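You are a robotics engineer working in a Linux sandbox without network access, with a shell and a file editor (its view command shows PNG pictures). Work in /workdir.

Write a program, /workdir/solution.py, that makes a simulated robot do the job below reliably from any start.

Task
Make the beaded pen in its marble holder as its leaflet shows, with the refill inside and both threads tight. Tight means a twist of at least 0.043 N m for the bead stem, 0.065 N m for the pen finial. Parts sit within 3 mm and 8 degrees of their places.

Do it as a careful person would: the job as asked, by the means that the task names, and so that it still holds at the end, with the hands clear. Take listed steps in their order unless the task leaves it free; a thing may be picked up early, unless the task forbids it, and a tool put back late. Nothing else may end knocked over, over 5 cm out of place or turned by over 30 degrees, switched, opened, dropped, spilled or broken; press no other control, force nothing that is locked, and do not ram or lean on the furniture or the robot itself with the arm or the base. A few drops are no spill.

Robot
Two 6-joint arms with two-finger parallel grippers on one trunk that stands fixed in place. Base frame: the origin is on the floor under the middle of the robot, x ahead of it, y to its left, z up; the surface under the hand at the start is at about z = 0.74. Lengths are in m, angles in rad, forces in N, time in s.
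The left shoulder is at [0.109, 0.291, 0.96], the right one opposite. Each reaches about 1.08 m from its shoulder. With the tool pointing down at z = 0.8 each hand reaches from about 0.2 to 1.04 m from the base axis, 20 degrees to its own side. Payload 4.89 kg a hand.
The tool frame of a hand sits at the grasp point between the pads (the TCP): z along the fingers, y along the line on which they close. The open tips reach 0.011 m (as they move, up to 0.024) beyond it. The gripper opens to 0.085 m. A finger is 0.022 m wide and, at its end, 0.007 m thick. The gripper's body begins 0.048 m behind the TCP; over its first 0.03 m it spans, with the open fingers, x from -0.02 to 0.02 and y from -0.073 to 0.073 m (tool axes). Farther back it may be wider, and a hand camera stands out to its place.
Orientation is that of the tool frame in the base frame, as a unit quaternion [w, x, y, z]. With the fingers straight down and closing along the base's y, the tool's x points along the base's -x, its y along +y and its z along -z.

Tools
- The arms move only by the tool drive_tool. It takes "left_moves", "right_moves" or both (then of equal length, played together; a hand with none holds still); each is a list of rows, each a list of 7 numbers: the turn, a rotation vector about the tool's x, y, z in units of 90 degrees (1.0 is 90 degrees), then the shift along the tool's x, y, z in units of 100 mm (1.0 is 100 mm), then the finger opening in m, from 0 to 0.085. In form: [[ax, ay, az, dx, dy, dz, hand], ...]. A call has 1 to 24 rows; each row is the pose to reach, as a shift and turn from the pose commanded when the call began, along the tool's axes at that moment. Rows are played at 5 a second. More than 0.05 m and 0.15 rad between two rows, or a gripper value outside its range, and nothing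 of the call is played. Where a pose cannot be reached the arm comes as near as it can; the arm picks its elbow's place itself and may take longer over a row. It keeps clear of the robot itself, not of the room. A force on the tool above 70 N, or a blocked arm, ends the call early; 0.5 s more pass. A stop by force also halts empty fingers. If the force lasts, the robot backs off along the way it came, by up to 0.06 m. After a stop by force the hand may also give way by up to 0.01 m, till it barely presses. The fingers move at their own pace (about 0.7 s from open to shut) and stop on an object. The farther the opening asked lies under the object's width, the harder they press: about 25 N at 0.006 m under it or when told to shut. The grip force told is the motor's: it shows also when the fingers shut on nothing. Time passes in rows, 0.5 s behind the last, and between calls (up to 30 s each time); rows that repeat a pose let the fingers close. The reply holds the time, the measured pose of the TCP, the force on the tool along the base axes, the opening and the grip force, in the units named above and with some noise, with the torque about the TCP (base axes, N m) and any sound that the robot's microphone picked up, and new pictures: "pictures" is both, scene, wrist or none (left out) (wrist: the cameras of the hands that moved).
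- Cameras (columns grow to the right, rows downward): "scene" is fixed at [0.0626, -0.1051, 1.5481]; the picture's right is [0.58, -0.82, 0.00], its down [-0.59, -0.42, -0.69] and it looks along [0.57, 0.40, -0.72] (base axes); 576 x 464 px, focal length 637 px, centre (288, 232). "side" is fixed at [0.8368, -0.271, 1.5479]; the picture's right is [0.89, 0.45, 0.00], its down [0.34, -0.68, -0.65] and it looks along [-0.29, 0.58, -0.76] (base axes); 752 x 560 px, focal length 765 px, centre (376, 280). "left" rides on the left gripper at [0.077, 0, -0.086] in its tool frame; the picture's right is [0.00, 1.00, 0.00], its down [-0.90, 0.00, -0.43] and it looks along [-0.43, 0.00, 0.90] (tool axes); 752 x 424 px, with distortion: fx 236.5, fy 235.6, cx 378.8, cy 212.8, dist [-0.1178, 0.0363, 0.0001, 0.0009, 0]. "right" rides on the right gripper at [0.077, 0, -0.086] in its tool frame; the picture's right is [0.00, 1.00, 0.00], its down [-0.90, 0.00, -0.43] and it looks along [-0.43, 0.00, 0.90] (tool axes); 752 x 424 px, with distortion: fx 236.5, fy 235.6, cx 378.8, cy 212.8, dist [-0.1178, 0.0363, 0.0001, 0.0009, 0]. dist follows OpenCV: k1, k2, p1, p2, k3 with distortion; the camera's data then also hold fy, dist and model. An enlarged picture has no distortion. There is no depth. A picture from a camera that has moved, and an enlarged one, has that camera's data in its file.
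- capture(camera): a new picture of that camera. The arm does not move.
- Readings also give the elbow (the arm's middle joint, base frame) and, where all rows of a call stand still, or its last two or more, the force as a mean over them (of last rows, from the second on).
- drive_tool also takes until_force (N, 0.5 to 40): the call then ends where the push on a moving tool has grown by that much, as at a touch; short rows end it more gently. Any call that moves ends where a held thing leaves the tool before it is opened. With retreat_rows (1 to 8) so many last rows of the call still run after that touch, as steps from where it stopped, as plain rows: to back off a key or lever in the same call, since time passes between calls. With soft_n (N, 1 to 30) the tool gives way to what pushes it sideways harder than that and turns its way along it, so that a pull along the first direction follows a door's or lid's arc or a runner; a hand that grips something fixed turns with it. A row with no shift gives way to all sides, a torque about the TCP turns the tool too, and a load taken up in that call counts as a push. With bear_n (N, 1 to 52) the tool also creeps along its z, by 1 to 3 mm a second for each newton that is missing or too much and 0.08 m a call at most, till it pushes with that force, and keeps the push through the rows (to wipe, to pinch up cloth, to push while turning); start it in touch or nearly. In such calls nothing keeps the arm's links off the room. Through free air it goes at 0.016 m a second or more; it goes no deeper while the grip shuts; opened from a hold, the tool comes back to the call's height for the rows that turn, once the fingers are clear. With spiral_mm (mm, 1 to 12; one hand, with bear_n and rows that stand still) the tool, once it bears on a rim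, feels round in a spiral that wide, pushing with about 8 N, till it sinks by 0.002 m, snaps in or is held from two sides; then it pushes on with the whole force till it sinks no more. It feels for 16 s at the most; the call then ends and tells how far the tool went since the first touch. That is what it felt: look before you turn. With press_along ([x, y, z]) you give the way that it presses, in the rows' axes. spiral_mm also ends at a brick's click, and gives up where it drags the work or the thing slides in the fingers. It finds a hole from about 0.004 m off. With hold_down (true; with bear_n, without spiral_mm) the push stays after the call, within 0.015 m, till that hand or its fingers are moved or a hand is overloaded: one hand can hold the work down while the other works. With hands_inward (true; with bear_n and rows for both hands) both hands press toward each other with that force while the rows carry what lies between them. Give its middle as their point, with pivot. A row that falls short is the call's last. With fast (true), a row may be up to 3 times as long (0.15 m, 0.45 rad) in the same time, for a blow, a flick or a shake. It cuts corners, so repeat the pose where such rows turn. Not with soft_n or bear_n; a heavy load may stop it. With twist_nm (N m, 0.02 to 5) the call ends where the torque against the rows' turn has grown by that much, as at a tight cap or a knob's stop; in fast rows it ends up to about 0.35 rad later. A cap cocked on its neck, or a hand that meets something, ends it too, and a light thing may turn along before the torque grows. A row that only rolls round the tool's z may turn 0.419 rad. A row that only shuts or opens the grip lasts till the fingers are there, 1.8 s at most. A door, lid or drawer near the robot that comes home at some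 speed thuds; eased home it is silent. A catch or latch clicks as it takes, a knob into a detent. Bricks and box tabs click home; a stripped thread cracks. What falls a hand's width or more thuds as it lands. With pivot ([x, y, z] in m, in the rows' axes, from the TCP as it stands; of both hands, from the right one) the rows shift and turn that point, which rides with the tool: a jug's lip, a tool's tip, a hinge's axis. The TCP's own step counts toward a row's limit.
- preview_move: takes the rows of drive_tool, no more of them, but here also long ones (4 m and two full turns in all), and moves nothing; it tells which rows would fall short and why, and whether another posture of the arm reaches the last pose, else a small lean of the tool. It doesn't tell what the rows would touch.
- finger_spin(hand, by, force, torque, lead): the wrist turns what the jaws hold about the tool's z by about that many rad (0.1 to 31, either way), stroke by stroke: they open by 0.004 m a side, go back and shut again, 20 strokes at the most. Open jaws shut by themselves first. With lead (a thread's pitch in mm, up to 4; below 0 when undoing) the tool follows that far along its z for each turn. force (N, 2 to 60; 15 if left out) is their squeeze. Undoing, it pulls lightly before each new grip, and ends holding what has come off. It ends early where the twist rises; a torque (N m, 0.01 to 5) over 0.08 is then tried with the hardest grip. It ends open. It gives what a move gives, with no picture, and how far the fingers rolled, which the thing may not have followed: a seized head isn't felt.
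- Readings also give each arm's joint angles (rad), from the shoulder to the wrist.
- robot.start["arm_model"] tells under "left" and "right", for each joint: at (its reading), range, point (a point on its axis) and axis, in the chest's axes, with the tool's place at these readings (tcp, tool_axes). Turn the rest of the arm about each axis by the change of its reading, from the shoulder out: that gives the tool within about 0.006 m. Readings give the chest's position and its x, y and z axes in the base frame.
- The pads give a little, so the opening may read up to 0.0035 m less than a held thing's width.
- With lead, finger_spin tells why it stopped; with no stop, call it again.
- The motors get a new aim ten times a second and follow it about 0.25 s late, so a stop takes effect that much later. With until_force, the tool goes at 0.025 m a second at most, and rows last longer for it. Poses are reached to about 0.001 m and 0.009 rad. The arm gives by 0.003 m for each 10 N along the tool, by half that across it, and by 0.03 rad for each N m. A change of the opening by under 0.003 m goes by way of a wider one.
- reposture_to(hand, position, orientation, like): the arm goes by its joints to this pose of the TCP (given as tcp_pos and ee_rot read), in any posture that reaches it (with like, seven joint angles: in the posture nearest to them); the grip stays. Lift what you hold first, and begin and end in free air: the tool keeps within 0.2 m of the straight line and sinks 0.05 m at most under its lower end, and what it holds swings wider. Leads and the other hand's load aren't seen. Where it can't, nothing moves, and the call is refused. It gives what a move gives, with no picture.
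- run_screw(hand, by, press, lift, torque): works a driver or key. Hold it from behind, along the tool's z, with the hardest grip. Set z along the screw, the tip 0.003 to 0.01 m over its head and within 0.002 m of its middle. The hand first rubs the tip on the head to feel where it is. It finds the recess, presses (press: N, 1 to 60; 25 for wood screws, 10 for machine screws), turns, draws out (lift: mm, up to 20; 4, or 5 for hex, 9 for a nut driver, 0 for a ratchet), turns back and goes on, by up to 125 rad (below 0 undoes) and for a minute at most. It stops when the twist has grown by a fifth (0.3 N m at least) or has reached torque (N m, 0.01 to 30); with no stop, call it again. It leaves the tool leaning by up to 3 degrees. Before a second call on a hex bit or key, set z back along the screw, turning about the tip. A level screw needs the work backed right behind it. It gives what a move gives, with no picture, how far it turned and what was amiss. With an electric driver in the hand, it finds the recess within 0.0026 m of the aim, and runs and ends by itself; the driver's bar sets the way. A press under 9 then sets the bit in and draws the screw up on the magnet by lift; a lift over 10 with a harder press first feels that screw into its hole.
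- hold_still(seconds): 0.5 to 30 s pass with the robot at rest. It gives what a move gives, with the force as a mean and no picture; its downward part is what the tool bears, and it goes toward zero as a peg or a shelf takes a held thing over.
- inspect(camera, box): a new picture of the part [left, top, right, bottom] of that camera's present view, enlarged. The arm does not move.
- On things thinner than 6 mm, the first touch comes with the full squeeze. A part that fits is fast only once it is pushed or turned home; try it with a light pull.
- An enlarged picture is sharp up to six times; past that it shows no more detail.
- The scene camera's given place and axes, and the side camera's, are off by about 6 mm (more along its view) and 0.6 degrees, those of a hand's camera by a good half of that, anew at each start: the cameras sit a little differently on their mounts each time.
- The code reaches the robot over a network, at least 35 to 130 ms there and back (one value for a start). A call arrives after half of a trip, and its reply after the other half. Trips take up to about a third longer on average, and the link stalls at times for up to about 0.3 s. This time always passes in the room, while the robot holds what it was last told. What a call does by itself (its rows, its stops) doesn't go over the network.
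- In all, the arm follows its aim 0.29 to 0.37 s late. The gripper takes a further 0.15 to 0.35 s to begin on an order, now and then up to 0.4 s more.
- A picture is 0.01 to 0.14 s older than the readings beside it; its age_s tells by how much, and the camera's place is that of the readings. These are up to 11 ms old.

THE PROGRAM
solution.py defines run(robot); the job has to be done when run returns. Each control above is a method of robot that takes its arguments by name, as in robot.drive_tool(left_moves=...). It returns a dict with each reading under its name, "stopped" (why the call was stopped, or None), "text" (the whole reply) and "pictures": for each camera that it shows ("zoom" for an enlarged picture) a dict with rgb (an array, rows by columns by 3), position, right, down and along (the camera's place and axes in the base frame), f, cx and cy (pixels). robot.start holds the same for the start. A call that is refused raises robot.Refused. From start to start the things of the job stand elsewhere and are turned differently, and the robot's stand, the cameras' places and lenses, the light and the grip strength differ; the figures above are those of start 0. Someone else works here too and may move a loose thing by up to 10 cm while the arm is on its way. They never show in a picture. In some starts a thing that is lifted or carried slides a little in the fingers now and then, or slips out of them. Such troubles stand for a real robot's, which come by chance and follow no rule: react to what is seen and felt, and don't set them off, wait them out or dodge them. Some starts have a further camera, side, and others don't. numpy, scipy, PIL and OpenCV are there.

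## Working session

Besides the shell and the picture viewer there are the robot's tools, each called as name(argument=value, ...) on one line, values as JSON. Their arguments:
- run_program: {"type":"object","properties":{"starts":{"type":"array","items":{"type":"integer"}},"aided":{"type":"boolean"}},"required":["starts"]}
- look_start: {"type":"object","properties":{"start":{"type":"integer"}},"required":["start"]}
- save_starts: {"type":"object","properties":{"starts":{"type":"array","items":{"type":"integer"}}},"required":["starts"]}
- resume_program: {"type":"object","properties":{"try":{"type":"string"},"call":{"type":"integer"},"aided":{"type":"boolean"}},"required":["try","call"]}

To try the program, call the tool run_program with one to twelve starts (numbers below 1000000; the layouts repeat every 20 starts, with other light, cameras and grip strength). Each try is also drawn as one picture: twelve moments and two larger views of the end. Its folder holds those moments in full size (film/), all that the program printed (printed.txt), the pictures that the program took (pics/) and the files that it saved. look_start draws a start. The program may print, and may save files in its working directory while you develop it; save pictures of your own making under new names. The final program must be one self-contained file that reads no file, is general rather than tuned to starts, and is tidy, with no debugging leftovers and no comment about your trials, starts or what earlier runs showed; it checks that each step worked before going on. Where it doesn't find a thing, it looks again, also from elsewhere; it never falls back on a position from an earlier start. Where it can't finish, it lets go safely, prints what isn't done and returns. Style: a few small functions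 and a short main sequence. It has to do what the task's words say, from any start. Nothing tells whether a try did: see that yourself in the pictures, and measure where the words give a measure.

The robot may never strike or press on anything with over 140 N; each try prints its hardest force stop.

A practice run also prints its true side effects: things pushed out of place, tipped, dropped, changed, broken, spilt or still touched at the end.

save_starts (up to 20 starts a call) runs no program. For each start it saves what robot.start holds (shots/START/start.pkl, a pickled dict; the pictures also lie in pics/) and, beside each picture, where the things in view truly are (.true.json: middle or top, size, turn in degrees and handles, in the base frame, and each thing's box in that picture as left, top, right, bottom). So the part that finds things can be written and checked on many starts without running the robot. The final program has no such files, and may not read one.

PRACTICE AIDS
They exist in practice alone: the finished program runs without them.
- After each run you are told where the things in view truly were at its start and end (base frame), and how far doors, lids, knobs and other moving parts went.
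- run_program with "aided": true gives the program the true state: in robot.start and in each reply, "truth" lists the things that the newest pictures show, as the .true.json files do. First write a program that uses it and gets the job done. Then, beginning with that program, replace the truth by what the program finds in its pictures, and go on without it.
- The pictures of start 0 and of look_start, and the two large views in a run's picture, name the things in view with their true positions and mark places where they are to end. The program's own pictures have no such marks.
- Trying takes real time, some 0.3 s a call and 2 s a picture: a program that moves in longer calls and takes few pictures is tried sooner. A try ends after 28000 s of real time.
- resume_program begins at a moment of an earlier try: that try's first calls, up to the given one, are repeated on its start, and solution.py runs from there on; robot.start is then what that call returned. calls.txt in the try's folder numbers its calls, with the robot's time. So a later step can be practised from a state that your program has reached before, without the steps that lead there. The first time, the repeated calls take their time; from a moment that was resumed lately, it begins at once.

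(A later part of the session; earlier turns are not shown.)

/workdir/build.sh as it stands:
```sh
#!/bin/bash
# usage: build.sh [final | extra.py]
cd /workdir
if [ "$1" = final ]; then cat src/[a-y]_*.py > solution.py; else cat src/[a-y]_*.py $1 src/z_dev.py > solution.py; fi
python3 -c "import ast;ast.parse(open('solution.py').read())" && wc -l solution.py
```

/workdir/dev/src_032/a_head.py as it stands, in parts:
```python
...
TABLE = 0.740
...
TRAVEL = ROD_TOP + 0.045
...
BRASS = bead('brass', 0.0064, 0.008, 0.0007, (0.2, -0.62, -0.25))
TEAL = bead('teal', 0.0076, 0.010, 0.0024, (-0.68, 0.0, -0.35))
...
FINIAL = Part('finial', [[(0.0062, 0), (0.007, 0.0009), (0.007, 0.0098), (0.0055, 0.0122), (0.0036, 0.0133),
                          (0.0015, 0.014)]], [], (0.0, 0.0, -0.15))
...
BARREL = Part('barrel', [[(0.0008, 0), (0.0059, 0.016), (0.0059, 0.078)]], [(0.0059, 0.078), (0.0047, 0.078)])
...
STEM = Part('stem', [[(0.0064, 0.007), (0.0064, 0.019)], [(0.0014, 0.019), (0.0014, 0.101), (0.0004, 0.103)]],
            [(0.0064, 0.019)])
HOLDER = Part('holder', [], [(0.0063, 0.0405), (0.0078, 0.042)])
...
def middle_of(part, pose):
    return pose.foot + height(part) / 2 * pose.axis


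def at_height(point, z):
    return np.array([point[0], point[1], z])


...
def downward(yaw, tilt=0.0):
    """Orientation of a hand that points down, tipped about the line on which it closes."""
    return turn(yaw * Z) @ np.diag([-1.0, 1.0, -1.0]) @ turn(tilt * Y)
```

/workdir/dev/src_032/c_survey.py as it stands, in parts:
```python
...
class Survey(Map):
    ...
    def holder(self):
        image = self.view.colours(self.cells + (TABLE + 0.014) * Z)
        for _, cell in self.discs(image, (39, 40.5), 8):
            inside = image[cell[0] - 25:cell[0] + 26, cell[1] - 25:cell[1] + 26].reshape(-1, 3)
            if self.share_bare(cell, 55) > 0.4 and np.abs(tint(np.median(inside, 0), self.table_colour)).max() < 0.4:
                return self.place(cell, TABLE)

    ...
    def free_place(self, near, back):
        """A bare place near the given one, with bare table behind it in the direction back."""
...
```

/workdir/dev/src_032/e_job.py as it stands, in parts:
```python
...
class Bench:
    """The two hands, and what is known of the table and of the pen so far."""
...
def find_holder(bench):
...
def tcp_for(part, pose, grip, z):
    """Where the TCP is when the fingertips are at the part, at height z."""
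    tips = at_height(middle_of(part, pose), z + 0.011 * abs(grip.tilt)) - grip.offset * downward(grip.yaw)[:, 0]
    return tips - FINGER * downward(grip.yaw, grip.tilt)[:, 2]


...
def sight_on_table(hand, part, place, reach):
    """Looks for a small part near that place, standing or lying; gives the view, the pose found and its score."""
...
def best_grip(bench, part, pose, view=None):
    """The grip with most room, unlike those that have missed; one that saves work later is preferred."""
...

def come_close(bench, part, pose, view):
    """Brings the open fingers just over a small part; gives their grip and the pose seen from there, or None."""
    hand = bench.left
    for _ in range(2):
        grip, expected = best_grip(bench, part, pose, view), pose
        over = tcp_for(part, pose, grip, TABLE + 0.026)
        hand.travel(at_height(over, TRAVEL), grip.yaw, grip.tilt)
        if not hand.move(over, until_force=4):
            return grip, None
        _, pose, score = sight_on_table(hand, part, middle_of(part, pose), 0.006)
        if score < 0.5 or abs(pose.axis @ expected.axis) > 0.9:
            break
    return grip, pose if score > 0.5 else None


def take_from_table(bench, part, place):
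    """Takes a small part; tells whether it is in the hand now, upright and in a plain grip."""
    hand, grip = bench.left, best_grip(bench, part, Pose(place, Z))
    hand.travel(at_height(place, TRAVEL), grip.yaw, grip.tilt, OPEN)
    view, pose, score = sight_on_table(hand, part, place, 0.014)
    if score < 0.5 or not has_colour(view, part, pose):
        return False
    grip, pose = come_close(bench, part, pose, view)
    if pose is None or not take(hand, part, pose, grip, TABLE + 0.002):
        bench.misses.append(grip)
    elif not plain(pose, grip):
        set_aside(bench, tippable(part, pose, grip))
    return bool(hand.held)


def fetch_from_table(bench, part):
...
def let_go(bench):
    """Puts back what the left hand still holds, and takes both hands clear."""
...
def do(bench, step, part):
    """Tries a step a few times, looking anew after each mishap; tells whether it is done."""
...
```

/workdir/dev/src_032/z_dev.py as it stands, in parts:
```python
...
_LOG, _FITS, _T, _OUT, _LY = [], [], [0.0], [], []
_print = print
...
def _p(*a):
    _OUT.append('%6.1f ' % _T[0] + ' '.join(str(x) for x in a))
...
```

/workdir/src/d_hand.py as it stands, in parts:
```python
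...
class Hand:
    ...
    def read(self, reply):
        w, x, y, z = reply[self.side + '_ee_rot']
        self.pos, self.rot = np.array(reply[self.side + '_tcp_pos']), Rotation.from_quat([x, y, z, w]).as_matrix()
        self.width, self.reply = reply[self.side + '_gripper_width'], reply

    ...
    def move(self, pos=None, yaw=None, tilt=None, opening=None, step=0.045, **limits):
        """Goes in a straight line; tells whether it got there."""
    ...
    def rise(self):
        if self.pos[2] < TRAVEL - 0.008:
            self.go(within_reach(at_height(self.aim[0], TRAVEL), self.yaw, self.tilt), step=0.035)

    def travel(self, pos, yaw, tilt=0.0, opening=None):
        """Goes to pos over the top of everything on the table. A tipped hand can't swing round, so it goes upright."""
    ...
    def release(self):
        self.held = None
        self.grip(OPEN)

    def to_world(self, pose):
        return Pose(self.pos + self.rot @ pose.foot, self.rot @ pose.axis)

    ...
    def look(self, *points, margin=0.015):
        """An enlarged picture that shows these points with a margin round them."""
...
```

run_program(starts=[453,462,461,465], aided=false)

```text
start 453: the program ran to its end; ended at 1393 s after 680 calls; force stops 0; side effects: pn spacer b on the floor; picture: runs/034_start453/film.png
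truly, at the start (base frame, m): pen barrel middle [0.784, 0.431, 0.783], turned -60.0 degrees; ink refill middle [0.745, 0.409, 0.777], turned -60.0 degrees; brass spacer bead middle [0.621, 0.303, 0.744], turned 156.0 degrees; teal clay bead middle [0.619, 0.241, 0.745], turned -60.0 degrees; pink clay bead middle [0.726, 0.125, 0.746], turned 34.0 degrees; daisy clay bead middle [0.586, 0.079, 0.748], turned -122.0 degrees; purple clay bead middle [0.703, 0.042, 0.746], turned -70.0 degrees; white clay bead middle [0.534, 0.02, 0.745], turned 57.0 degrees; brass spacer bead middle [0.803, 0.229, 0.744], turned 34.0 degrees; bead stem middle [0.706, 0.386, 0.818], turned -60.0 degrees; pen finial middle [0.659, 0.204, 0.747], turned 21.0 degrees; earring box middle [0.625, -0.058, 0.749], turned -86.0 degrees; pink mailer left inner wall middle [0.643, -0.143, 0.741], turned to -0.0 degrees (shut 90.0, open 0.0); pendant box middle [0.735, -0.058, 0.749], turned -86.0 degrees; pink mailer left wall top middle [0.643, -0.174, 0.741], turned to -0.0 degrees (shut 90.0, open 0.0); pen parts block middle [0.745, 0.409, 0.757], turned -60.0 degrees
truly, at the end (base frame, m): pen barrel middle [0.737, 0.23, 0.785], turned -51.0 degrees; ink refill middle [0.744, 0.409, 0.777], turned -60.0 degrees; brass spacer bead middle [0.737, 0.231, 0.84], turned 74.0 degrees; teal clay bead middle [0.737, 0.232, 0.849], turned -159.0 degrees; pink clay bead middle [0.737, 0.232, 0.86], turned 11.0 degrees; daisy clay bead middle [0.737, 0.232, 0.874], turned -36.0 degrees; purple clay bead middle [0.738, 0.233, 0.888], turned -154.0 degrees; white clay bead middle [0.738, 0.233, 0.899], turned -31.0 degrees; brass spacer bead middle [0.508, -0.012, 0.004], turned 14.0 degrees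; bead stem middle [0.738, 0.232, 0.869], turned 71.0 degrees; pen finial middle [0.738, 0.233, 0.92], turned 32.0 degrees; marble pen holder middle [0.737, 0.229, 0.761], turned -90.0 degrees; pink mailer left front ear middle [0.565, -0.214, 0.741], turned to -0.0 degrees (shut 90.0, open 0.0); pink mailer left outer wall middle [0.643, -0.205, 0.741], turned to -0.0 degrees (shut 90.0, open 0.0); pink mailer front wall middle [0.563, -0.315, 0.741], turned to 0.0 degrees (shut 90.0, open 0.0); pen parts block middle [0.744, 0.409, 0.757], turned -60.0 degrees
truly, parts that move: pink mailer left inner wall turns from 90 (shut) to 0 (open) degrees: -0 at the start, -0 to -0 on the way, -0 at the end; pink mailer left wall top turns from 90 (shut) to 0 (open) degrees: -0 at the start, -0 to -0 on the way, -0 at the end; pink mailer left front ear turns from 90 (shut) to 0 (open) degrees: -0 at the start, -0 to -0 on the way, -0 at the end; pink mailer left outer wall turns from 90 (shut) to 0 (open) degrees: -0 at the start, -0 to -0 on the way, -0 at the end; pink mailer front wall turns from 90 (shut) to 0 (open) degrees: 0 at the start, 0 to 0 on the way, 0 at the end; pink mailer left lid wing turns from 90 (shut) to 0 (open) degrees: 0 at the start, 0 to 0 on the way, 0 at the end; pink mailer left back ear turns from 90 (shut) to 0 (open) degrees: 0 at the start, 0 to 0 on the way, 0 at the end
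bra ok 32s | tea* ok 122s | pin* ok 171s | dai* ok 198s | pur ok 33s | whi ok 40s | bra* FAIL 143s | fin** ok 481s
sim 1392 s, real 2013 s, 156 pictures

start 462: the program ran to its end; ended at 1100 s after 557 calls; force stops 0; side effects: none; picture: runs/034_start462/film.png
truly, at the start (base frame, m): pen barrel middle [0.798, 0.332, 0.783], turned -93.0 degrees; ink refill middle [0.754, 0.334, 0.777], turned -93.0 degrees; brass spacer bead middle [0.764, 0.188, 0.744], turned -82.0 degrees; teal clay bead middle [0.898, 0.096, 0.745], turned -131.0 degrees; pink clay bead middle [0.728, 0.059, 0.746], turned 1.0 degrees; daisy clay bead middle [0.655, 0.188, 0.748], turned 96.0 degrees; purple clay bead middle [0.887, 0.478, 0.746], turned -36.0 degrees; white clay bead middle [0.917, 0.186, 0.745], turned -151.0 degrees; brass spacer bead middle [0.821, 0.041, 0.744], turned 47.0 degrees; bead stem middle [0.709, 0.337, 0.818], turned -93.0 degrees; pen finial middle [0.767, 0.253, 0.747], turned 148.0 degrees; earring box middle [0.725, -0.058, 0.749], turned -86.0 degrees; pink mailer left inner wall middle [0.743, -0.143, 0.741], turned to -0.0 degrees (shut 90.0, open 0.0); pink mailer left front ear middle [0.665, -0.215, 0.741], turned to -0.0 degrees (shut 90.0, open 0.0); pink mailer left wall top middle [0.743, -0.174, 0.741], turned to -0.0 degrees (shut 90.0, open 0.0); pink mailer left outer wall middle [0.743, -0.205, 0.741], turned to -0.0 degrees (shut 90.0, open 0.0)
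truly, at the end (base frame, m): pen barrel middle [0.836, 0.229, 0.785], turned -89.0 degrees; ink refill middle [0.754, 0.334, 0.777], turned -93.0 degrees; brass spacer bead middle [0.837, 0.23, 0.84], turned 20.0 degrees; teal clay bead middle [1.005, 0.093, 0.745], turned -101.0 degrees; pink clay bead middle [0.837, 0.23, 0.85], turned 105.0 degrees; daisy clay bead middle [0.837, 0.23, 0.864], turned -87.0 degrees; purple clay bead middle [0.837, 0.23, 0.878], turned 6.0 degrees; white clay bead middle [0.837, 0.23, 0.889], turned 89.0 degrees; brass spacer bead middle [0.838, 0.23, 0.898], turned -35.0 degrees; bead stem middle [0.837, 0.23, 0.869], turned 23.0 degrees; pen finial middle [1.009, 0.21, 0.747], turned 33.0 degrees; pink mailer left front ear middle [0.665, -0.215, 0.741], turned to -0.0 degrees (shut 90.0, open 0.0); earring box middle [0.725, -0.058, 0.749], turned -86.0 degrees; pink mailer front wall middle [0.663, -0.315, 0.741], turned to 0.0 degrees (shut 90.0, open 0.0); pink mailer left outer wall middle [0.743, -0.205, 0.741], turned to -0.0 degrees (shut 90.0, open 0.0); pink mailer left wall top middle [0.743, -0.174, 0.741], turned to -0.0 degrees (shut 90.0, open 0.0)
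truly, parts that move: pink mailer left inner wall turns from 90 (shut) to 0 (open) degrees: -0 at the start, -0 to -0 on the way, -0 at the end; pink mailer left front ear turns from 90 (shut) to 0 (open) degrees: -0 at the start, -0 to -0 on the way, -0 at the end; pink mailer left wall top turns from 90 (shut) to 0 (open) degrees: -0 at the start, -0 to -0 on the way, -0 at the end; pink mailer left outer wall turns from 90 (shut) to 0 (open) degrees: -0 at the start, -0 to -0 on the way, -0 at the end; pink mailer front wall turns from 90 (shut) to 0 (open) degrees: 0 at the start, 0 to 0 on the way, 0 at the end
bra ok 53s | tea* FAIL 167s | pin* ok 140s | dai* ok 68s | pur* ok 70s | whi* ok 106s | bra ok 33s | fin** FAIL 288s
sim 1100 s, real 1434 s, 164 pictures

start 461: the program ran to its end; ended at 1482 s after 701 calls; force stops 0; side effects: none; picture: runs/034_start461/film.png
truly, at the start (base frame, m): pen barrel middle [0.806, 0.345, 0.783], turned -80.0 degrees; ink refill middle [0.762, 0.337, 0.777], turned -80.0 degrees; brass spacer bead middle [0.601, 0.225, 0.744], turned 148.0 degrees; teal clay bead middle [0.806, 0.114, 0.745], turned 64.0 degrees; pink clay bead middle [0.649, 0.341, 0.746], turned -75.0 degrees; daisy clay bead middle [0.656, 0.202, 0.748], turned 88.0 degrees; purple clay bead middle [0.606, 0.395, 0.746], turned -38.0 degrees; white clay bead middle [0.85, 0.25, 0.745], turned -127.0 degrees; brass spacer bead middle [0.678, 0.072, 0.744], turned 122.0 degrees; bead stem middle [0.718, 0.33, 0.818], turned -80.0 degrees; pen finial middle [0.838, 0.205, 0.747], turned 173.0 degrees; earring box middle [0.625, -0.058, 0.749], turned -86.0 degrees; pink mailer left inner wall middle [0.643, -0.143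, 0.741], turned to -0.0 degrees (shut 90.0, open 0.0); pink mailer left wall top middle [0.643, -0.174, 0.741], turned to -0.0 degrees (shut 90.0, open 0.0); pink mailer left front ear middle [0.565, -0.214, 0.741], turned to -0.0 degrees (shut 90.0, open 0.0); pink mailer left outer wall middle [0.643, -0.205, 0.741], turned to -0.0 degrees (shut 90.0, open 0.0)
truly, at the end (base frame, m): pen barrel middle [0.737, 0.229, 0.785], turned -82.0 degrees; ink refill middle [0.761, 0.337, 0.777], turned -80.0 degrees; brass spacer bead middle [0.739, 0.23, 0.908], turned -164.0 degrees; teal clay bead middle [0.737, 0.23, 0.849], turned 33.0 degrees; pink clay bead middle [0.738, 0.23, 0.86], turned 47.0 degrees; daisy clay bead middle [0.738, 0.23, 0.874], turned -109.0 degrees; purple clay bead middle [0.739, 0.23, 0.888], turned 47.0 degrees; white clay bead middle [0.739, 0.23, 0.899], turned 110.0 degrees; brass spacer bead middle [0.738, 0.23, 0.84], turned 53.0 degrees; bead stem middle [0.738, 0.23, 0.869], turned 70.0 degrees; pen finial middle [0.739, 0.231, 0.92], turned 83.0 degrees; marble pen holder middle [0.736, 0.229, 0.761], turned -90.0 degrees; pen parts block middle [0.761, 0.337, 0.757], turned -80.0 degrees; pink mailer left front ear middle [0.565, -0.214, 0.741], turned to -0.0 degrees (shut 90.0, open 0.0); pink mailer left outer wall middle [0.643, -0.205, 0.741], turned to -0.0 degrees (shut 90.0, open 0.0); pink mailer left wall top middle [0.643, -0.174, 0.741], turned to -0.0 degrees (shut 90.0, open 0.0)
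truly, parts that move: pink mailer left inner wall turns from 90 (shut) to 0 (open) degrees: -0 at the start, -0 to -0 on the way, -0 at the end; pink mailer left wall top turns from 90 (shut) to 0 (open) degrees: -0 at the start, -0 to -0 on the way, -0 at the end; pink mailer left front ear turns from 90 (shut) to 0 (open) degrees: -0 at the start, -0 to -0 on the way, -0 at the end; pink mailer left outer wall turns from 90 (shut) to 0 (open) degrees: -0 at the start, -0 to -0 on the way, -0 at the end; pink mailer front wall turns from 90 (shut) to 0 (open) degrees: 0 at the start, 0 to 0 on the way, 0 at the end
bra ok 34s | tea* ok 69s | pin* ok 123s | dai* ok 172s | pur* ok 210s | whi* ok 90s | bra* ok 72s | fin** ok 532s
sim 1482 s, real 2136 s, 148 pictures

start 465: the program ran to its end; ended at 1597 s after 788 calls; force stops 0; side effects: none; picture: runs/034_start465/film.png
truly, at the start (base frame, m): pen barrel middle [0.774, 0.421, 0.783], turned -72.0 degrees; ink refill middle [0.732, 0.407, 0.777], turned -72.0 degrees; brass spacer bead middle [0.644, 0.191, 0.744], turned -160.0 degrees; teal clay bead middle [0.542, 0.216, 0.745], turned -164.0 degrees; pink clay bead middle [0.549, 0.051, 0.746], turned -114.0 degrees; daisy clay bead middle [0.599, 0.139, 0.748], turned 156.0 degrees; purple clay bead middle [0.56, 0.413, 0.746], turned -135.0 degrees; white clay bead middle [0.806, 0.148, 0.745], turned -177.0 degrees; brass spacer bead middle [0.53, 0.152, 0.744], turned 172.0 degrees; bead stem middle [0.689, 0.393, 0.818], turned -72.0 degrees; pen finial middle [0.812, 0.109, 0.747], turned -26.0 degrees; earring box middle [0.625, -0.008, 0.749], turned -86.0 degrees; pink mailer left inner wall middle [0.643, -0.093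, 0.741], turned to -0.0 degrees (shut 90.0, open 0.0); pink mailer left wall top middle [0.643, -0.124, 0.741], turned to -0.0 degrees (shut 90.0, open 0.0); pendant box middle [0.735, -0.008, 0.749], turned -86.0 degrees; pink mailer left front ear middle [0.565, -0.164, 0.741], turned to -0.0 degrees (shut 90.0, open 0.0)
truly, at the end (base frame, m): pen barrel middle [0.736, 0.279, 0.785], turned -78.0 degrees; ink refill middle [0.731, 0.407, 0.777], turned -72.0 degrees; brass spacer bead middle [0.74, 0.282, 0.908], turned 96.0 degrees; teal clay bead middle [0.738, 0.281, 0.849], turned -168.0 degrees; pink clay bead middle [0.738, 0.281, 0.86], turned 117.0 degrees; daisy clay bead middle [0.739, 0.281, 0.874], turned 142.0 degrees; purple clay bead middle [0.739, 0.282, 0.888], turned 9.0 degrees; white clay bead middle [0.739, 0.282, 0.899], turned 55.0 degrees; brass spacer bead middle [0.738, 0.281, 0.84], turned 93.0 degrees; bead stem middle [0.738, 0.281, 0.869], turned 68.0 degrees; pen finial middle [0.753, 0.375, 0.747], turned 110.0 degrees; pink mailer front wall middle [0.563, -0.265, 0.741], turned to 0.0 degrees (shut 90.0, open 0.0); pink mailer left front ear middle [0.565, -0.164, 0.741], turned to -0.0 degrees (shut 90.0, open 0.0); pink mailer middle [0.643, -0.265, 0.741], turned -90.0 degrees; pink mailer left outer wall middle [0.643, -0.155, 0.741], turned to -0.0 degrees (shut 90.0, open 0.0); pink mailer left wall top middle [0.643, -0.124, 0.741], turned to -0.0 degrees (shut 90.0, open 0.0)
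truly, parts that move: pink mailer left inner wall turns from 90 (shut) to 0 (open) degrees: -0 at the start, -0 to -0 on the way, -0 at the end; pink mailer left wall top turns from 90 (shut) to 0 (open) degrees: -0 at the start, -0 to -0 on the way, -0 at the end; pink mailer left front ear turns from 90 (shut) to 0 (open) degrees: -0 at the start, -0 to -0 on the way, -0 at the end; pink mailer front wall turns from 90 (shut) to 0 (open) degrees: 0 at the start, 0 to 0 on the way, 0 at the end; pink mailer left outer wall turns from 90 (shut) to 0 (open) degrees: -0 at the start, -0 to -0 on the way, -0 at the end
bra ok 34s | tea* ok 137s | pin* ok 116s | dai* ok 144s | pur* ok 78s | whi* ok 76s | bra ok 68s | fin** FAIL 770s
sim 1597 s, real 2318 s, 196 pictures
```

```bash
cd /workdir; ls runs | tail -8; cat dev/events.py; for s in 453 462 461 465; do echo == $s; grep -n -E "PRINT|DROP|STOP|Traceback" runs/034_start$s/trace.txt | cut -c1-200; done
```

```text
033_start18
033_start2
033_start3
033_start9
034_start453
034_start461
034_start462
034_start465
import sys,glob,re
for d in sorted(sum((glob.glob(f'/workdir/runs/{a}*') for a in sys.argv[1:]),[])):
    out=[];tw=[];g=0;n=0
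    for l in open(d+'/trace.txt'):
        t=l.split()[0] if l.split() else ''
        m=re.search(r' g (\S+)',l)
        if m and ' l ' in l: g=max(g,float(m[1]))
        if 'STOP' in l: out.append(t+' '+l.split('STOP')[1][:70].strip())
        elif '-> False' in l or 'Traceback' in l or 'SLIP' in l: out.append(' '.join(l.split()))
        elif '<look_over' in l:
            n+=1
            if n>2: out.append(t+' survey')
        elif '<twist' in l: tw.append(float(l.split()[-1]))
        elif '<tighten' in l: out.append('tw(%d) %s'%(len(tw),' '.join('%.2f'%x for x in tw[-3:]))); tw=[]
        elif '<lower_into' in l: out.append('%.0f'%(1000*float(l.split()[-1])))
        elif re.search('sound|heard',l,re.I): out.append(t+' SOUND '+l.split(' g ')[-1][5:90].strip())
    print(d.split('/')[-1],'grip',g,' | '.join(out))
== 453
183: 227.3 DROP teal bead [619.6 240.4 966.3]
261: 353.4 DROP pink bead [639.3 108.9 792. ]
361: 525.8 DROP daisy bead [588.7  78.9 964.9]
531: 796.3 DROP brass bead [723.  190.5 965.1]
625: 908.6 PRINT brass bead it is not found on the table
642: 935.8 DROP finial [760.1 194.6 965.9]
722:1076.7 DROP finial [711.6 219.6 964.9]
724:1078.0 PRINT finial dropped on purpose
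== 462
189: 249.6 DROP teal bead [898.2  96.1 965.2]
298: 392.3 PRINT teal bead it is not found on the table
317: 423.9 DROP pink bead [706.  140.5 789.3]
394: 559.0 DROP daisy bead [830.  271.5 966. ]
439: 626.8 DROP purple bead [822.9 256.2 964.9]
500: 716.2 DROP white bead [917.5 186.1 965.3]
587: 842.6 DROP finial [755.4 138.8 789.6]
640: 940.2 DROP finial [850.  253.1 965.4]
642: 941.8 PRINT finial dropped on purpose
771:1097.6 PRINT finial it is not found on the table
== 461
185: 237.3 DROP teal bead [805.7 113.5 965.7]
230: 305.2 DROP pink bead [649.3 339.4 964.2]
307: 435.9 DROP daisy bead [604.5 140.7 789.9]
401: 606.0 DROP purple bead [607.  122.3 789.7]
532: 823.4 DROP white bead [656.7 106.2 788.7]
581: 901.6 DROP brass bead [601.2 225.3 965.6]
630: 975.3 DROP finial [838.7 203.2 965.6]
762:1215.7 DROP finial [628.1 146.  965.4]
764:1217.3 PRINT finial dropped on purpose
== 465
190: 236.2 DROP teal bead [704.6 171.4 789.6]
271: 372.1 DROP pink bead [673.2 155.8 790.3]
345: 489.2 DROP daisy bead [654.5 157.5 793.2]
434: 633.0 DROP purple bead [703.5 173.4 789. ]
483: 712.5 DROP white bead [805.4 146.5 965.6]
527: 777.1 PRINT brass bead it slipped out of the fingers
579: 850.0 DROP finial [813.7 110.2 965. ]
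817:1241.9 DROP finial [625.  172.1 790. ]
819:1243.3 PRINT finial dropped on purpose
923:1428.5 PRINT finial it is not on its thread
1056:1594.6 PRINT finial it is not found on the table
```

```bash
cd /workdir; sed -n 819,925p runs/034_start465/trace.txt | cut -c1-190 | grep -v "^ *[0-9.]* *#.* drive r" | awk 'NR<130'
```

```text
1243.3 PRINT finial dropped on purpose
1244.2    #616 drive l 1 [625.  172.2 789.9] F [-1.3, 0.5, 0.0] Tz -0.02 0.02 w 0.0296 g 0.1 
1246.2    #617 drive l 6 [622.4 173.1 964.6] F [-0.1, 0.0, 0.1] Tz 0.01 0.01 w 0.0296 g 0.1 
1246.2 <let_go -> 
1248.5    #618 drive l 8 [622.6 173.3 965. ] F [0.4, 0.8, -0.2] Tz 0.0 -0.01 w 0.0296 g 0.1 
1252.7    #619 drive l 17 [ 763.8  299.4 1109.8] F [-0.1, 0.6, 0.2] Tz -0.03 -0.04 w 0.0296 g 0.1 
1253.8    #620 drive l 2 [ 765.5  300.  1110. ] F [-0.2, -0.2, 0.1] Tz 0.03 0.01 w 0.0296 g 0.0 
1253.8 <look_over_table -> 
1258.9    #622 drive l 4 [735.1 280.5 966.1] F [0.0, -0.6, 0.4] Tz 0.0 -0.01 w 0.0296 g 0.0 
1258.9 FIT 142 pic [146] holder score 0.58 moved [0.1 0.2 0. ] foot [735.9 279.5 740. ] top [735.9 279.5 782. ] lean 0.0
1258.9 <best_grip finial -> [0.0, 0.0, 0.0]
1260.7    #624 drive l 3 [640.5 205.5 965.1] F [-0.3, -0.4, 0.8] Tz 0.04 0.03 w 0.0296 g 0.1 
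1260.7 FIT 143 pic [147] finial score 0.66 moved [-1.9 -0.5  0. ] foot [638.  203.8 740. ] top [638.  203.8 754. ] lean 0.0
1260.7 LYING score 0.71 middle [638.8 203.4 747. ] heading -0.79
1260.7 <best_grip finial -> [0.0, 0.0, 0.0]
1263.3    #626 drive l 1 [638.2 204.5 965.3] F [0.7, 0.3, 0.4] Tz -0.02 0.0 w 0.0296 g 0.0 
1271.0    #627 drive l 4 [637.8 202.8 788.1] F [0.0, -0.2, 0.5] Tz 0.01 0.01 w 0.0296 g 0.0 
1271.0 FIT 144 pic [148] finial score 0.71 moved [ 1.5 -0.3  0. ] foot [639.5 203.5 740. ] top [639.5 203.5 754. ] lean 0.0
1271.0 LYING score 0.82 middle [639.7 203.4 747. ] heading 0.79
1271.0 <best_grip finial -> [-0.785, 0.0, 0.0]
1276.3    #629 drive l 6 [635.6 201.  962.5] F [-0.7, 0.0, 0.1] Tz -0.02 0.02 w 0.0296 g 0.0 
1278.5    #630 drive l 7 [640.  203.2 965.8] F [0.6, -1.1, 0.1] Tz 0.01 0.0 w 0.0296 g 0.1 
1286.2    #631 drive l 4 [641.3 202.7 792. ] F [0.1, -0.4, -0.7] Tz 0.0 0.02 w 0.0296 g 0.1 
1286.2 FIT 145 pic [149] finial score 0.60 moved [ 0.6 -2.1  0. ] foot [640.3 201.3 740. ] top [640.3 201.3 754. ] lean 0.0
1286.2 LYING score 0.65 middle [639.4 203.3 747. ] heading 0.79
1291.2    #633 drive l 4 [640.1 203.  765.4] F [0.3, 0.4, -0.4] Tz 0.0 -0.02 w 0.0296 g 0.1 
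1292.7    #634 drive l 1 [640.1 203.  765.3] F [-0.4, -1.0, 0.4] Tz 0.04 0.04 w 0.0139 g 30.5 
1294.1    #635 drive l 3 [640.2 204.2 801.1] F [-0.4, 0.5, 0.5] Tz -0.01 -0.02 w 0.0139 g 30.7 
1294.1 <take finial -> True
1295.8    #636 drive l 5 [638.1 200.2 965.4] F [0.3, -0.6, -0.5] Tz 0.02 -0.01 w 0.0139 g 31.0 
1299.5    #637 drive l 14 [737.1 278.8 964.9] F [-0.9, 0.8, 0.5] Tz -0.01 -0.02 w 0.0139 g 30.6 
1300.4    #638 drive l 1 [736.4 279.7 964.8] F [-0.5, 0.2, 0.1] Tz -0.01 -0.01 w 0.0139 g 30.6 
1300.4 FIT 146 pic [150] pen score 0.80 moved [-1.9 -4.   0.1] foot [734.  275.4 740.1] top [738.5 283.6 919.8] lean 3.0
1311.2    #645 drive l 1 [736.  279.5 965.1] F [0.4, 0.1, 0.0] Tz 0.03 0.01 w 0.0139 g 30.6 
1312.1    #646 drive l 1 [736.  279.3 965.2] F [0.6, -1.2, -0.7] Tz -0.04 0.06 w 0.0139 g 30.6 
1313.9    #648 drive l 4 [736.1 279.5 964.1] F [0.3, -0.3, 0.2] Tz -0.01 -0.02 w 0.0139 g 30.8 
1313.9 FIT 147 pic [151, 152] pen score 0.77 moved [ 0.3 -6.5  0.1] foot [736.2 273.  740.1] top [739.9 282.3 919.8] lean 3.2
1313.9 FIT 148 pic [153] finial score 0.57 moved [ 0.7 -0.6  0. ] foot [735.9 279.7 938.8] top [735.9 279.8 952.8] lean 0.3
1316.7    #651 drive l 4 [739.9 282.6 947.8] F [-0.8, -0.7, 0.7] Tz -0.03 0.03 w 0.0139 g 30.8 
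1318.0    #652 drive l 3 [740.2 282.5 945.1] F [-0.4, 0.5, 1.0] Tz 0.0 0.02 w 0.0139 g 30.9 stopped in row 3 (left hand): the force on the tool changed 
1318.0 <lower_into -> 0.0
1319.1    #653 drive l 2 [740.7 281.5 964.1] F [0.6, 0.0, -0.4] Tz 0.0 0.01 w 0.0139 g 30.7 
1322.0    #654 drive l 11 [735.8 279.7 964.4] F [0.2, -0.8, -0.4] Tz 0.0 0.01 w 0.0139 g 30.9 
1323.0    #655 drive l 1 [735.8 279.8 963.3] F [0.8, -0.4, 1.0] Tz -0.03 0.01 w 0.0139 g 31.0 
1325.0    #657 drive l 4 [735.  279.7 964.4] F [-0.5, -0.4, -0.3] Tz -0.02 0.01 w 0.0139 g 30.8 
1325.0 FIT 149 pic [154, 155] pen score 0.77 moved [-0.6 -3.4  0. ] foot [735.3 276.1 740. ] top [739.9 282.1 919.9] lean 2.4
1325.0 FIT 150 pic [156] finial score 0.56 moved [ 0.1 -0.2  0. ] foot [734.8 279.9 939.1] top [734.8 279.9 953.1] lean 0.2
1328.1    #660 drive l 4 [739.9 281.1 947.4] F [-0.4, 0.4, -0.1] Tz 0.0 0.03 w 0.0139 g 31.2 
1329.0    #661 drive l 1 [739.5 282.2 948.4] F [-0.3, -0.2, 0.2] Tz 0.01 0.0 w 0.0139 g 30.8 
1330.0    #662 drive l 1 [740.4 282.5 948.5] F [0.2, 0.1, 0.1] Tz -0.03 0.05 w 0.0139 g 30.5 
1331.2    #663 drive l 3 [740.4 282.3 945. ] F [-0.5, -0.9, 1.2] Tz -0.01 0.02 w 0.0139 g 30.7 stopped in row 3 (left hand): the force on the tool changed 
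1331.2 <lower_into -> 0.0002
1332.4    #664 drive l 2 [740.7 281.8 963.8] F [-0.6, -0.2, 0.1] Tz 0.02 -0.02 w 0.0139 g 31.1 
1335.3    #665 drive l 11 [735.5 279.1 964.9] F [0.4, 0.4, 0.4] Tz 0.03 0.02 w 0.0139 g 30.6 
1336.4    #666 drive l 1 [735.3 279.  964.4] F [0.4, -0.3, 0.5] Tz 0.02 0.0 w 0.0139 g 31.8 
1338.0    #668 drive l 4 [736.3 279.  964. ] F [-0.1, -0.2, 0.1] Tz 0.02 0.01 w 0.0139 g 30.6 
1338.0 FIT 151 pic [157, 158] pen score 0.77 moved [ 2.7 -3.8  0. ] foot [738.6 275.6 740. ] top [739.9 282.3 919.9] lean 2.2
1338.0 FIT 152 pic [159] finial score 0.60 moved [ 3.9 -3.1  0. ] foot [740.1 276.  938.7] top [740.  276.1 952.7] lean 0.3
1341.2    #671 drive l 3 [740.1 281.1 954.9] F [0.8, -0.1, -0.6] Tz -0.01 0.02 w 0.0139 g 30.7 
1342.2    #672 drive l 1 [739.6 282.  955.7] F [0.5, 0.4, -0.4] Tz 0.01 -0.03 w 0.0139 g 30.7 
1343.5    #673 drive l 3 [739.3 282.4 946.4] F [-0.2, 0.0, 0.8] Tz 0.01 -0.02 w 0.0139 g 31.4 
1343.5 <lower_into -> 0.006
1345.2    #674 drive l 1 [739.3 282.4 946.4] F [-0.4, 0.3, -0.6] Tz 0.0 0.04 w 0.0139 g 13.4 
1348.4    #675 drive l 12 [739.9 282.6 946.4] F [0.5, 0.0, 0.2] Tz 0.02 -0.01 w 0.0139 g 13.2 
1349.7    #676 drive l 1 [739.9 282.6 946.4] F [0.0, -0.5, 1.7] Tz -0.01 0.0 w 0.0216 g 0.1  heard: thud
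1353.1    #677 drive l 13 [739.7 282.4 941.2] F [0.3, -0.1, 0.0] Tz -0.03 0.01 w 0.0216 g 0.1 
1354.4    #678 drive l 1 [739.7 282.5 941. ] F [-0.2, -0.2, 0.1] Tz -0.03 0.02 w 0.0105 g 0.1 
1357.8    #679 drive l 13 [738.7 282.  940.5] F [0.9, 0.1, 0.1] Tz -0.03 0.02 w 0.0105 g 0.1 
1359.2    #680 drive l 1 [738.6 281.9 940.6] F [0.4, -0.3, -0.2] Tz 0.0 0.0 w 0.0216 g 0.1 
1362.5    #681 drive l 13 [739.6 282.7 940.9] F [1.1, 0.3, 0.3] Tz -0.01 -0.04 w 0.0216 g 0.1 
1363.7    #682 drive l 1 [739.6 282.7 941. ] F [0.0, 0.6, -0.4] Tz -0.04 0.01 w 0.0104 g 0.1 
1367.0    #683 drive l 13 [739.9 282.4 940.2] F [1.5, 0.4, -0.7] Tz 0.0 0.0 w 0.0104 g 0.1 
1368.3    #684 drive l 1 [739.9 282.4 940.2] F [0.4, -0.2, -0.1] Tz 0.0 0.02 w 0.0216 g 0.1 
1371.7    #685 drive l 13 [740.3 282.6 940.2] F [0.2, 0.9, 0.6] Tz -0.01 0.03 w 0.0216 g 0.0 
1373.0    #686 drive l 1 [740.2 282.6 940.3] F [0.2, 0.1, -0.2] Tz -0.01 0.02 w 0.0107 g 0.0 
1376.4    #687 drive l 13 [739.9 282.4 939.5] F [-0.6, 0.5, 0.5] Tz 0.0 0.01 w 0.0107 g 0.0 
1377.7    #688 drive l 1 [739.9 282.3 939.5] F [0.0, 0.3, -0.1] Tz -0.01 0.01 w 0.0219 g 0.1 
1381.1    #689 drive l 13 [740.1 282.1 939.4] F [-0.7, 0.5, 0.1] Tz 0.03 0.0 w 0.0219 g 0.0 
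1382.5    #690 drive l 1 [740.1 282.  939.4] F [0.4, -0.2, -0.2] Tz 0.02 0.0 w 0.0107 g 0.1 
1385.8    #691 drive l 13 [739.8 281.7 938.6] F [-0.5, -0.3, -0.9] Tz 0.01 -0.01 w 0.0107 g 0.0 
1387.2    #692 drive l 1 [739.8 281.7 938.6] F [-0.6, -0.3, 0.4] Tz 0.01 0.01 w 0.0214 g 0.1 
1390.5    #693 drive l 13 [739.7 281.9 938.9] F [-0.7, 0.0, 1.0] Tz 0.02 0.02 w 0.0214 g 0.2 
1391.9    #694 drive l 1 [739.7 281.9 939. ] F [0.2, -0.2, -0.2] Tz 0.01 -0.03 w 0.011 g 0.3 
1395.3    #695 drive l 13 [740.4 282.5 938.6] F [0.3, -0.1, 0.3] Tz -0.01 -0.02 w 0.011 g 0.0 
1396.6    #696 drive l 1 [740.4 282.5 938.6] F [-0.3, 0.7, -0.3] Tz -0.02 0.01 w 0.0217 g 0.0 
1400.0    #697 drive l 13 [740.3 282.  938.7] F [0.6, -0.5, -0.3] Tz -0.02 0.03 w 0.0217 g 0.0 
1401.3    #698 drive l 1 [740.3 282.  938.7] F [-0.1, 0.3, -0.1] Tz -0.02 -0.04 w 0.0108 g 0.0 
1404.7    #699 drive l 13 [740.3 281.9 937.7] F [0.4, 0.3, -0.4] Tz 0.02 -0.01 w 0.0108 g 0.1 
1406.0    #700 drive l 1 [740.3 281.9 937.7] F [0.5, -0.1, 0.6] Tz 0.0 0.01 w 0.0216 g 0.1 
1409.4    #701 drive l 13 [740.1 281.9 938.5] F [-0.7, 0.7, 0.6] Tz 0.04 -0.02 w 0.0216 g 0.1 
1410.7    #702 drive l 1 [740.1 282.  938.5] F [0.8, 0.1, 0.4] Tz -0.05 -0.02 w 0.0109 g 0.1 
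1414.2    #703 drive l 13 [740.1 282.3 937.8] F [-0.1, 0.0, -0.5] Tz 0.01 0.02 w 0.0109 g 0.1 
1415.5    #704 drive l 1 [740.1 282.3 937.9] F [0.0, -0.5, 0.6] Tz -0.02 -0.03 w 0.0216 g 0.2 
1419.0    #705 drive l 13 [739.9 282.2 937.5] F [-0.1, 0.4, -0.8] Tz -0.01 0.01 w 0.0216 g 0.1 
1420.3    #706 drive l 1 [739.9 282.2 937.5] F [0.2, -0.2, 0.1] Tz 0.01 0.03 w 0.0106 g 0.0 
1423.7    #707 drive l 13 [739.6 282.7 937.5] F [-0.1, -0.1, -0.5] Tz 0.0 -0.02 w 0.0106 g 0.1 
1425.0    #708 drive l 1 [739.7 282.7 937.5] F [-0.2, 1.0, -0.8] Tz -0.02 -0.05 w 0.0217 g 0.1 
1427.1    #709 drive l 7 [739.9 282.1 937.2] F [-0.2, 0.0, -0.4] Tz 0.04 0.0 w 0.0217 g 0.1 
1428.5    #710 drive l 1 [739.9 282.  937.2] F [0.4, 0.2, 0.6] Tz -0.02 -0.01 w 0.0027 g 25.7 
1428.5 PRINT finial it is not on its thread
1430.0    #711 drive l 1 [739.9 282.  937.2] F [-0.4, -0.5, 0.1] Tz -0.01 0.02 w 0.03 g 0.1 
1431.0    #712 drive l 1 [738.7 281.9 965.2] F [0.2, -0.4, 0.1] Tz 0.0 0.0 w 0.03 g 0.0 
```

```bash
cd /workdir; python3 - <<'E'
p='src/e_job.py'
s=open(p).read()
old=s[s.index('def come_close('):s.index('def take_from_table(')]
new='''def come_close(bench, part, pose, view):
    """Brings the open fingers just over a small part; gives their grip and the pose seen best from there, or None."""
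    hand, sightings = bench.left, []
    for _ in range(2):
        grip, expected = best_grip(bench, part, pose, view), pose
        over = tcp_for(part, pose, grip, TABLE + 0.026)
        hand.travel(at_height(over, TRAVEL), grip.yaw, grip.tilt)
        if not hand.move(over, until_force=4):
            break
        sightings.append(sight_on_table(hand, part, middle_of(part, pose), 0.006))
        _, pose, score = max(sightings, key=lambda found: found[2])
        if score < 0.5:
            break
        if abs(pose.axis @ expected.axis) > 0.9:
            return grip, pose
    return grip, None


'''
s=s.replace(old,new)
open(p,'w').write(s)
E
cat > dev/x11.py <<'E'
# finial / beads laid on their side low over the table, then fetched again
_QUIET = True
def _main(robot):
    rng = np.random.default_rng(int(1e4 * sum(robot.start['left_tcp_pos'])))
    bench = Bench(robot); res = []
    for step, part in [(get_ready, HOLDER), (stand_barrel, BARREL), (screw_in_stem, STEM)]:
        if not do(bench, step, part): return _print('failed', part.name)
    hand = bench.left
    for part, step in [(BRASS, thread_bead), (TEAL, thread_bead), (FINIAL, None), (FINIAL, None)]:
        t = _T[0]
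        try:
            fetch_from_table(bench, part)
            near = np.array([max(bench.holder[0] - 0.08, 0.52), bench.holder[1] - 0.14, TABLE])
            place = bench.survey.free_place(near, -downward(-2.0)[:, 0])
            hand.travel(at_height(place, TABLE + 0.035), rng.uniform(-2.4, -1.2), rng.uniform(0.95, 1.05))
            _p('DROP', part.name, hand.pos * 1000)
            let = hand.release(); hand.rise(); find_holder(bench)
            if step:
                ok = do(bench, step, part)
            else:
                fetch_from_table(bench, part)
                hand.look(hand.to_world(hand.held).foot)
                ok = [(x['name'], x.get('tilt')) for x in robot.last.get('truth', []) if 'finial' in x['name']]
                let_go(bench); find_holder(bench)
        except Failed as e:
            ok = 'FAIL %s' % e; let_go(bench)
        res.append('%s %s %.0fs' % (part.name[:3], ok, _T[0] - t))
    _print(' | '.join(res))
E
./build.sh dev/x11.py
```

```text
1203 solution.py
```

run_program(starts=[465,473,468], aided=true)

```text
start 465: the program ran to its end; ended at 1012 s after 481 calls; force stops 0; side effects: none; picture: runs/035_start465/film.png
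truly, at the start (base frame, m): pen barrel middle [0.774, 0.421, 0.783], turned -72.0 degrees; ink refill middle [0.732, 0.407, 0.777], turned -72.0 degrees; brass spacer bead middle [0.644, 0.191, 0.744], turned -160.0 degrees; teal clay bead middle [0.542, 0.216, 0.745], turned -164.0 degrees; pink clay bead middle [0.549, 0.051, 0.746], turned -114.0 degrees; daisy clay bead middle [0.599, 0.139, 0.748], turned 156.0 degrees; purple clay bead middle [0.56, 0.413, 0.746], turned -135.0 degrees; white clay bead middle [0.806, 0.148, 0.745], turned -177.0 degrees; brass spacer bead middle [0.53, 0.152, 0.744], turned 172.0 degrees; bead stem middle [0.689, 0.393, 0.818], turned -72.0 degrees; pen finial middle [0.812, 0.109, 0.747], turned -26.0 degrees; earring box middle [0.625, -0.008, 0.749], turned -86.0 degrees; pink mailer left inner wall middle [0.643, -0.093, 0.741], turned to -0.0 degrees (shut 90.0, open 0.0); pink mailer left wall top middle [0.643, -0.124, 0.741], turned to -0.0 degrees (shut 90.0, open 0.0); pendant box middle [0.735, -0.008, 0.749], turned -86.0 degrees; pink mailer left front ear middle [0.565, -0.164, 0.741], turned to -0.0 degrees (shut 90.0, open 0.0)
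truly, at the end (base frame, m): pen barrel middle [0.736, 0.28, 0.785], turned -74.0 degrees; ink refill middle [0.732, 0.407, 0.777], turned -72.0 degrees; brass spacer bead middle [0.644, 0.191, 0.744], turned -160.0 degrees; teal clay bead middle [0.735, 0.28, 0.849], turned -29.0 degrees; pink clay bead middle [0.549, 0.051, 0.746], turned -114.0 degrees; daisy clay bead middle [0.597, 0.14, 0.748], turned 157.0 degrees; purple clay bead middle [0.56, 0.413, 0.746], turned -135.0 degrees; white clay bead middle [0.806, 0.148, 0.745], turned -177.0 degrees; brass spacer bead middle [0.735, 0.28, 0.84], turned -140.0 degrees; bead stem middle [0.736, 0.281, 0.869], turned 68.0 degrees; pen finial middle [0.713, 0.147, 0.747], turned -89.0 degrees; marble pen holder middle [0.735, 0.28, 0.761], turned -90.0 degrees; pen parts block middle [0.732, 0.407, 0.757], turned -72.0 degrees; pink mailer front wall middle [0.563, -0.265, 0.741], turned to 0.0 degrees (shut 90.0, open 0.0); pink mailer left front ear middle [0.565, -0.164, 0.741], turned to -0.0 degrees (shut 90.0, open 0.0); pink mailer middle [0.643, -0.265, 0.741], turned -90.0 degrees
truly, parts that move: pink mailer left inner wall turns from 90 (shut) to 0 (open) degrees: -0 at the start, -0 to -0 on the way, -0 at the end; pink mailer left wall top turns from 90 (shut) to 0 (open) degrees: -0 at the start, -0 to -0 on the way, -0 at the end; pink mailer left front ear turns from 90 (shut) to 0 (open) degrees: -0 at the start, -0 to -0 on the way, -0 at the end; pink mailer front wall turns from 90 (shut) to 0 (open) degrees: 0 at the start, 0 to 0 on the way, 0 at the end; pink mailer left outer wall turns from 90 (shut) to 0 (open) degrees: -0 at the start, -0 to -0 on the way, -0 at the end
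bra True 75s | tea True 76s | fin FAIL it is not found on the table 388s | fin [('pen finial', 0)] 302s
sim 1012 s, real 1101 s, 126 pictures

start 473: the program ran to its end; ended at 810 s after 390 calls; force stops 0; side effects: none; picture: runs/035_start473/film.png
truly, at the start (base frame, m): pen barrel middle [0.784, 0.431, 0.783], turned -60.0 degrees; ink refill middle [0.745, 0.409, 0.777], turned -60.0 degrees; brass spacer bead middle [0.621, 0.303, 0.744], turned 156.0 degrees; teal clay bead middle [0.619, 0.241, 0.745], turned -60.0 degrees; pink clay bead middle [0.726, 0.125, 0.746], turned 34.0 degrees; daisy clay bead middle [0.586, 0.079, 0.748], turned -122.0 degrees; purple clay bead middle [0.703, 0.042, 0.746], turned -70.0 degrees; white clay bead middle [0.534, 0.02, 0.745], turned 57.0 degrees; brass spacer bead middle [0.803, 0.229, 0.744], turned 34.0 degrees; bead stem middle [0.706, 0.386, 0.818], turned -60.0 degrees; pen finial middle [0.659, 0.204, 0.747], turned 21.0 degrees; earring box middle [0.625, -0.058, 0.749], turned -86.0 degrees; pink mailer left inner wall middle [0.643, -0.143, 0.741], turned to -0.0 degrees (shut 90.0, open 0.0); pendant box middle [0.735, -0.058, 0.749], turned -86.0 degrees; pink mailer left wall top middle [0.643, -0.174, 0.741], turned to -0.0 degrees (shut 90.0, open 0.0); pink mailer left front ear middle [0.565, -0.214, 0.741], turned to -0.0 degrees (shut 90.0, open 0.0)
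truly, at the end (base frame, m): pen barrel middle [0.735, 0.23, 0.785], turned -59.0 degrees; ink refill middle [0.745, 0.409, 0.777], turned -60.0 degrees; brass spacer bead middle [0.735, 0.231, 0.84], turned -168.0 degrees; teal clay bead middle [0.736, 0.231, 0.849], turned -125.0 degrees; pink clay bead middle [0.726, 0.125, 0.746], turned 34.0 degrees; daisy clay bead middle [0.586, 0.079, 0.748], turned -122.0 degrees; purple clay bead middle [0.703, 0.042, 0.746], turned -70.0 degrees; white clay bead middle [0.534, 0.02, 0.745], turned 57.0 degrees; brass spacer bead middle [0.822, 0.179, 0.744], turned 34.0 degrees; bead stem middle [0.735, 0.231, 0.869], turned 64.0 degrees; pen finial middle [0.628, 0.048, 0.747], turned 87.0 degrees; marble pen holder middle [0.735, 0.23, 0.761], turned -90.0 degrees; pink mailer left front ear middle [0.565, -0.214, 0.741], turned to -0.0 degrees (shut 90.0, open 0.0); pink mailer left outer wall middle [0.643, -0.205, 0.741], turned to -0.0 degrees (shut 90.0, open 0.0); pen parts block middle [0.745, 0.409, 0.757], turned -60.0 degrees; pink mailer front wall middle [0.563, -0.315, 0.741], turned to 0.0 degrees (shut 90.0, open 0.0)
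truly, parts that move: pink mailer left inner wall turns from 90 (shut) to 0 (open) degrees: -0 at the start, -0 to -0 on the way, -0 at the end; pink mailer left wall top turns from 90 (shut) to 0 (open) degrees: -0 at the start, -0 to -0 on the way, -0 at the end; pink mailer left front ear turns from 90 (shut) to 0 (open) degrees: -0 at the start, -0 to -0 on the way, -0 at the end; pink mailer left outer wall turns from 90 (shut) to 0 (open) degrees: -0 at the start, -0 to -0 on the way, -0 at the end; pink mailer front wall turns from 90 (shut) to 0 (open) degrees: 0 at the start, 0 to 0 on the way, 0 at the end
bra True 153s | tea True 138s | fin [('pen finial', 1)] 133s | fin [('pen finial', 0)] 206s
sim 810 s, real 876 s, 78 pictures

start 468: the program ran to its end; ended at 720 s after 384 calls; force stops 0; side effects: none; picture: runs/035_start468/film.png
truly, at the start (base frame, m): pen barrel middle [0.545, 0.374, 0.783], turned -82.0 degrees; ink refill middle [0.501, 0.368, 0.777], turned -82.0 degrees; brass spacer bead middle [0.439, 0.102, 0.744], turned -54.0 degrees; teal clay bead middle [0.655, 0.027, 0.745], turned -51.0 degrees; pink clay bead middle [0.713, -0.035, 0.746], turned -110.0 degrees; daisy clay bead middle [0.595, 0.16, 0.748], turned 93.0 degrees; purple clay bead middle [0.528, 0.113, 0.746], turned 74.0 degrees; white clay bead middle [0.489, 0.038, 0.745], turned 157.0 degrees; brass spacer bead middle [0.424, 0.16, 0.744], turned 41.0 degrees; bead stem middle [0.456, 0.362, 0.818], turned -82.0 degrees; pen finial middle [0.45, 0.028, 0.747], turned 78.0 degrees; pen parts block middle [0.501, 0.368, 0.757], turned -82.0 degrees; pendant box middle [0.585, -0.058, 0.749], turned -86.0 degrees; earring box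 middle [0.475, -0.058, 0.749], turned -86.0 degrees; pen leaflet middle [0.823, 0.28, 0.873], turned -80.0 degrees; pink mailer left inner wall middle [0.493, -0.143, 0.741], turned to -0.0 degrees (shut 90.0, open 0.0)
truly, at the end (base frame, m): pen barrel middle [0.585, 0.23, 0.785], turned -79.0 degrees; ink refill middle [0.501, 0.368, 0.777], turned -82.0 degrees; brass spacer bead middle [0.439, 0.102, 0.744], turned -54.0 degrees; teal clay bead middle [0.585, 0.23, 0.849], turned -86.0 degrees; pink clay bead middle [0.713, -0.035, 0.746], turned -110.0 degrees; daisy clay bead middle [0.595, 0.16, 0.748], turned 93.0 degrees; purple clay bead middle [0.528, 0.113, 0.746], turned 74.0 degrees; white clay bead middle [0.489, 0.038, 0.745], turned 157.0 degrees; brass spacer bead middle [0.585, 0.23, 0.84], turned -145.0 degrees; bead stem middle [0.585, 0.23, 0.869], turned 71.0 degrees; pen finial middle [0.493, 0.095, 0.747], turned 176.0 degrees; marble pen holder middle [0.585, 0.23, 0.761], turned -90.0 degrees; pink mailer left back ear middle [0.571, -0.214, 0.741], turned to 0.0 degrees (shut 90.0, open 0.0); pen parts block middle [0.501, 0.368, 0.757], turned -82.0 degrees; pink mailer left outer wall middle [0.493, -0.205, 0.741], turned to -0.0 degrees (shut 90.0, open 0.0); pink mailer left wall top middle [0.493, -0.174, 0.741], turned to -0.0 degrees (shut 90.0, open 0.0)
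truly, parts that move: pink mailer left inner wall turns from 90 (shut) to 0 (open) degrees: -0 at the start, -0 to -0 on the way, -0 at the end; pink mailer left back ear turns from 90 (shut) to 0 (open) degrees: 0 at the start, 0 to 0 on the way, 0 at the end; pink mailer left outer wall turns from 90 (shut) to 0 (open) degrees: -0 at the start, -0 to -0 on the way, -0 at the end; pink mailer left wall top turns from 90 (shut) to 0 (open) degrees: -0 at the start, -0 to -0 on the way, -0 at the end; pink mailer left lid wing turns from 90 (shut) to 0 (open) degrees: 0 at the start, 0 to 0 on the way, 0 at the end; pink mailer back wall turns from 90 (shut) to 0 (open) degrees: -0 at the start, -0 to -0 on the way, -0 at the end
bra True 75s | tea True 75s | fin [('pen finial', 179)] 88s | fin [('pen finial', 1)] 311s
sim 720 s, real 819 s, 79 pictures
```

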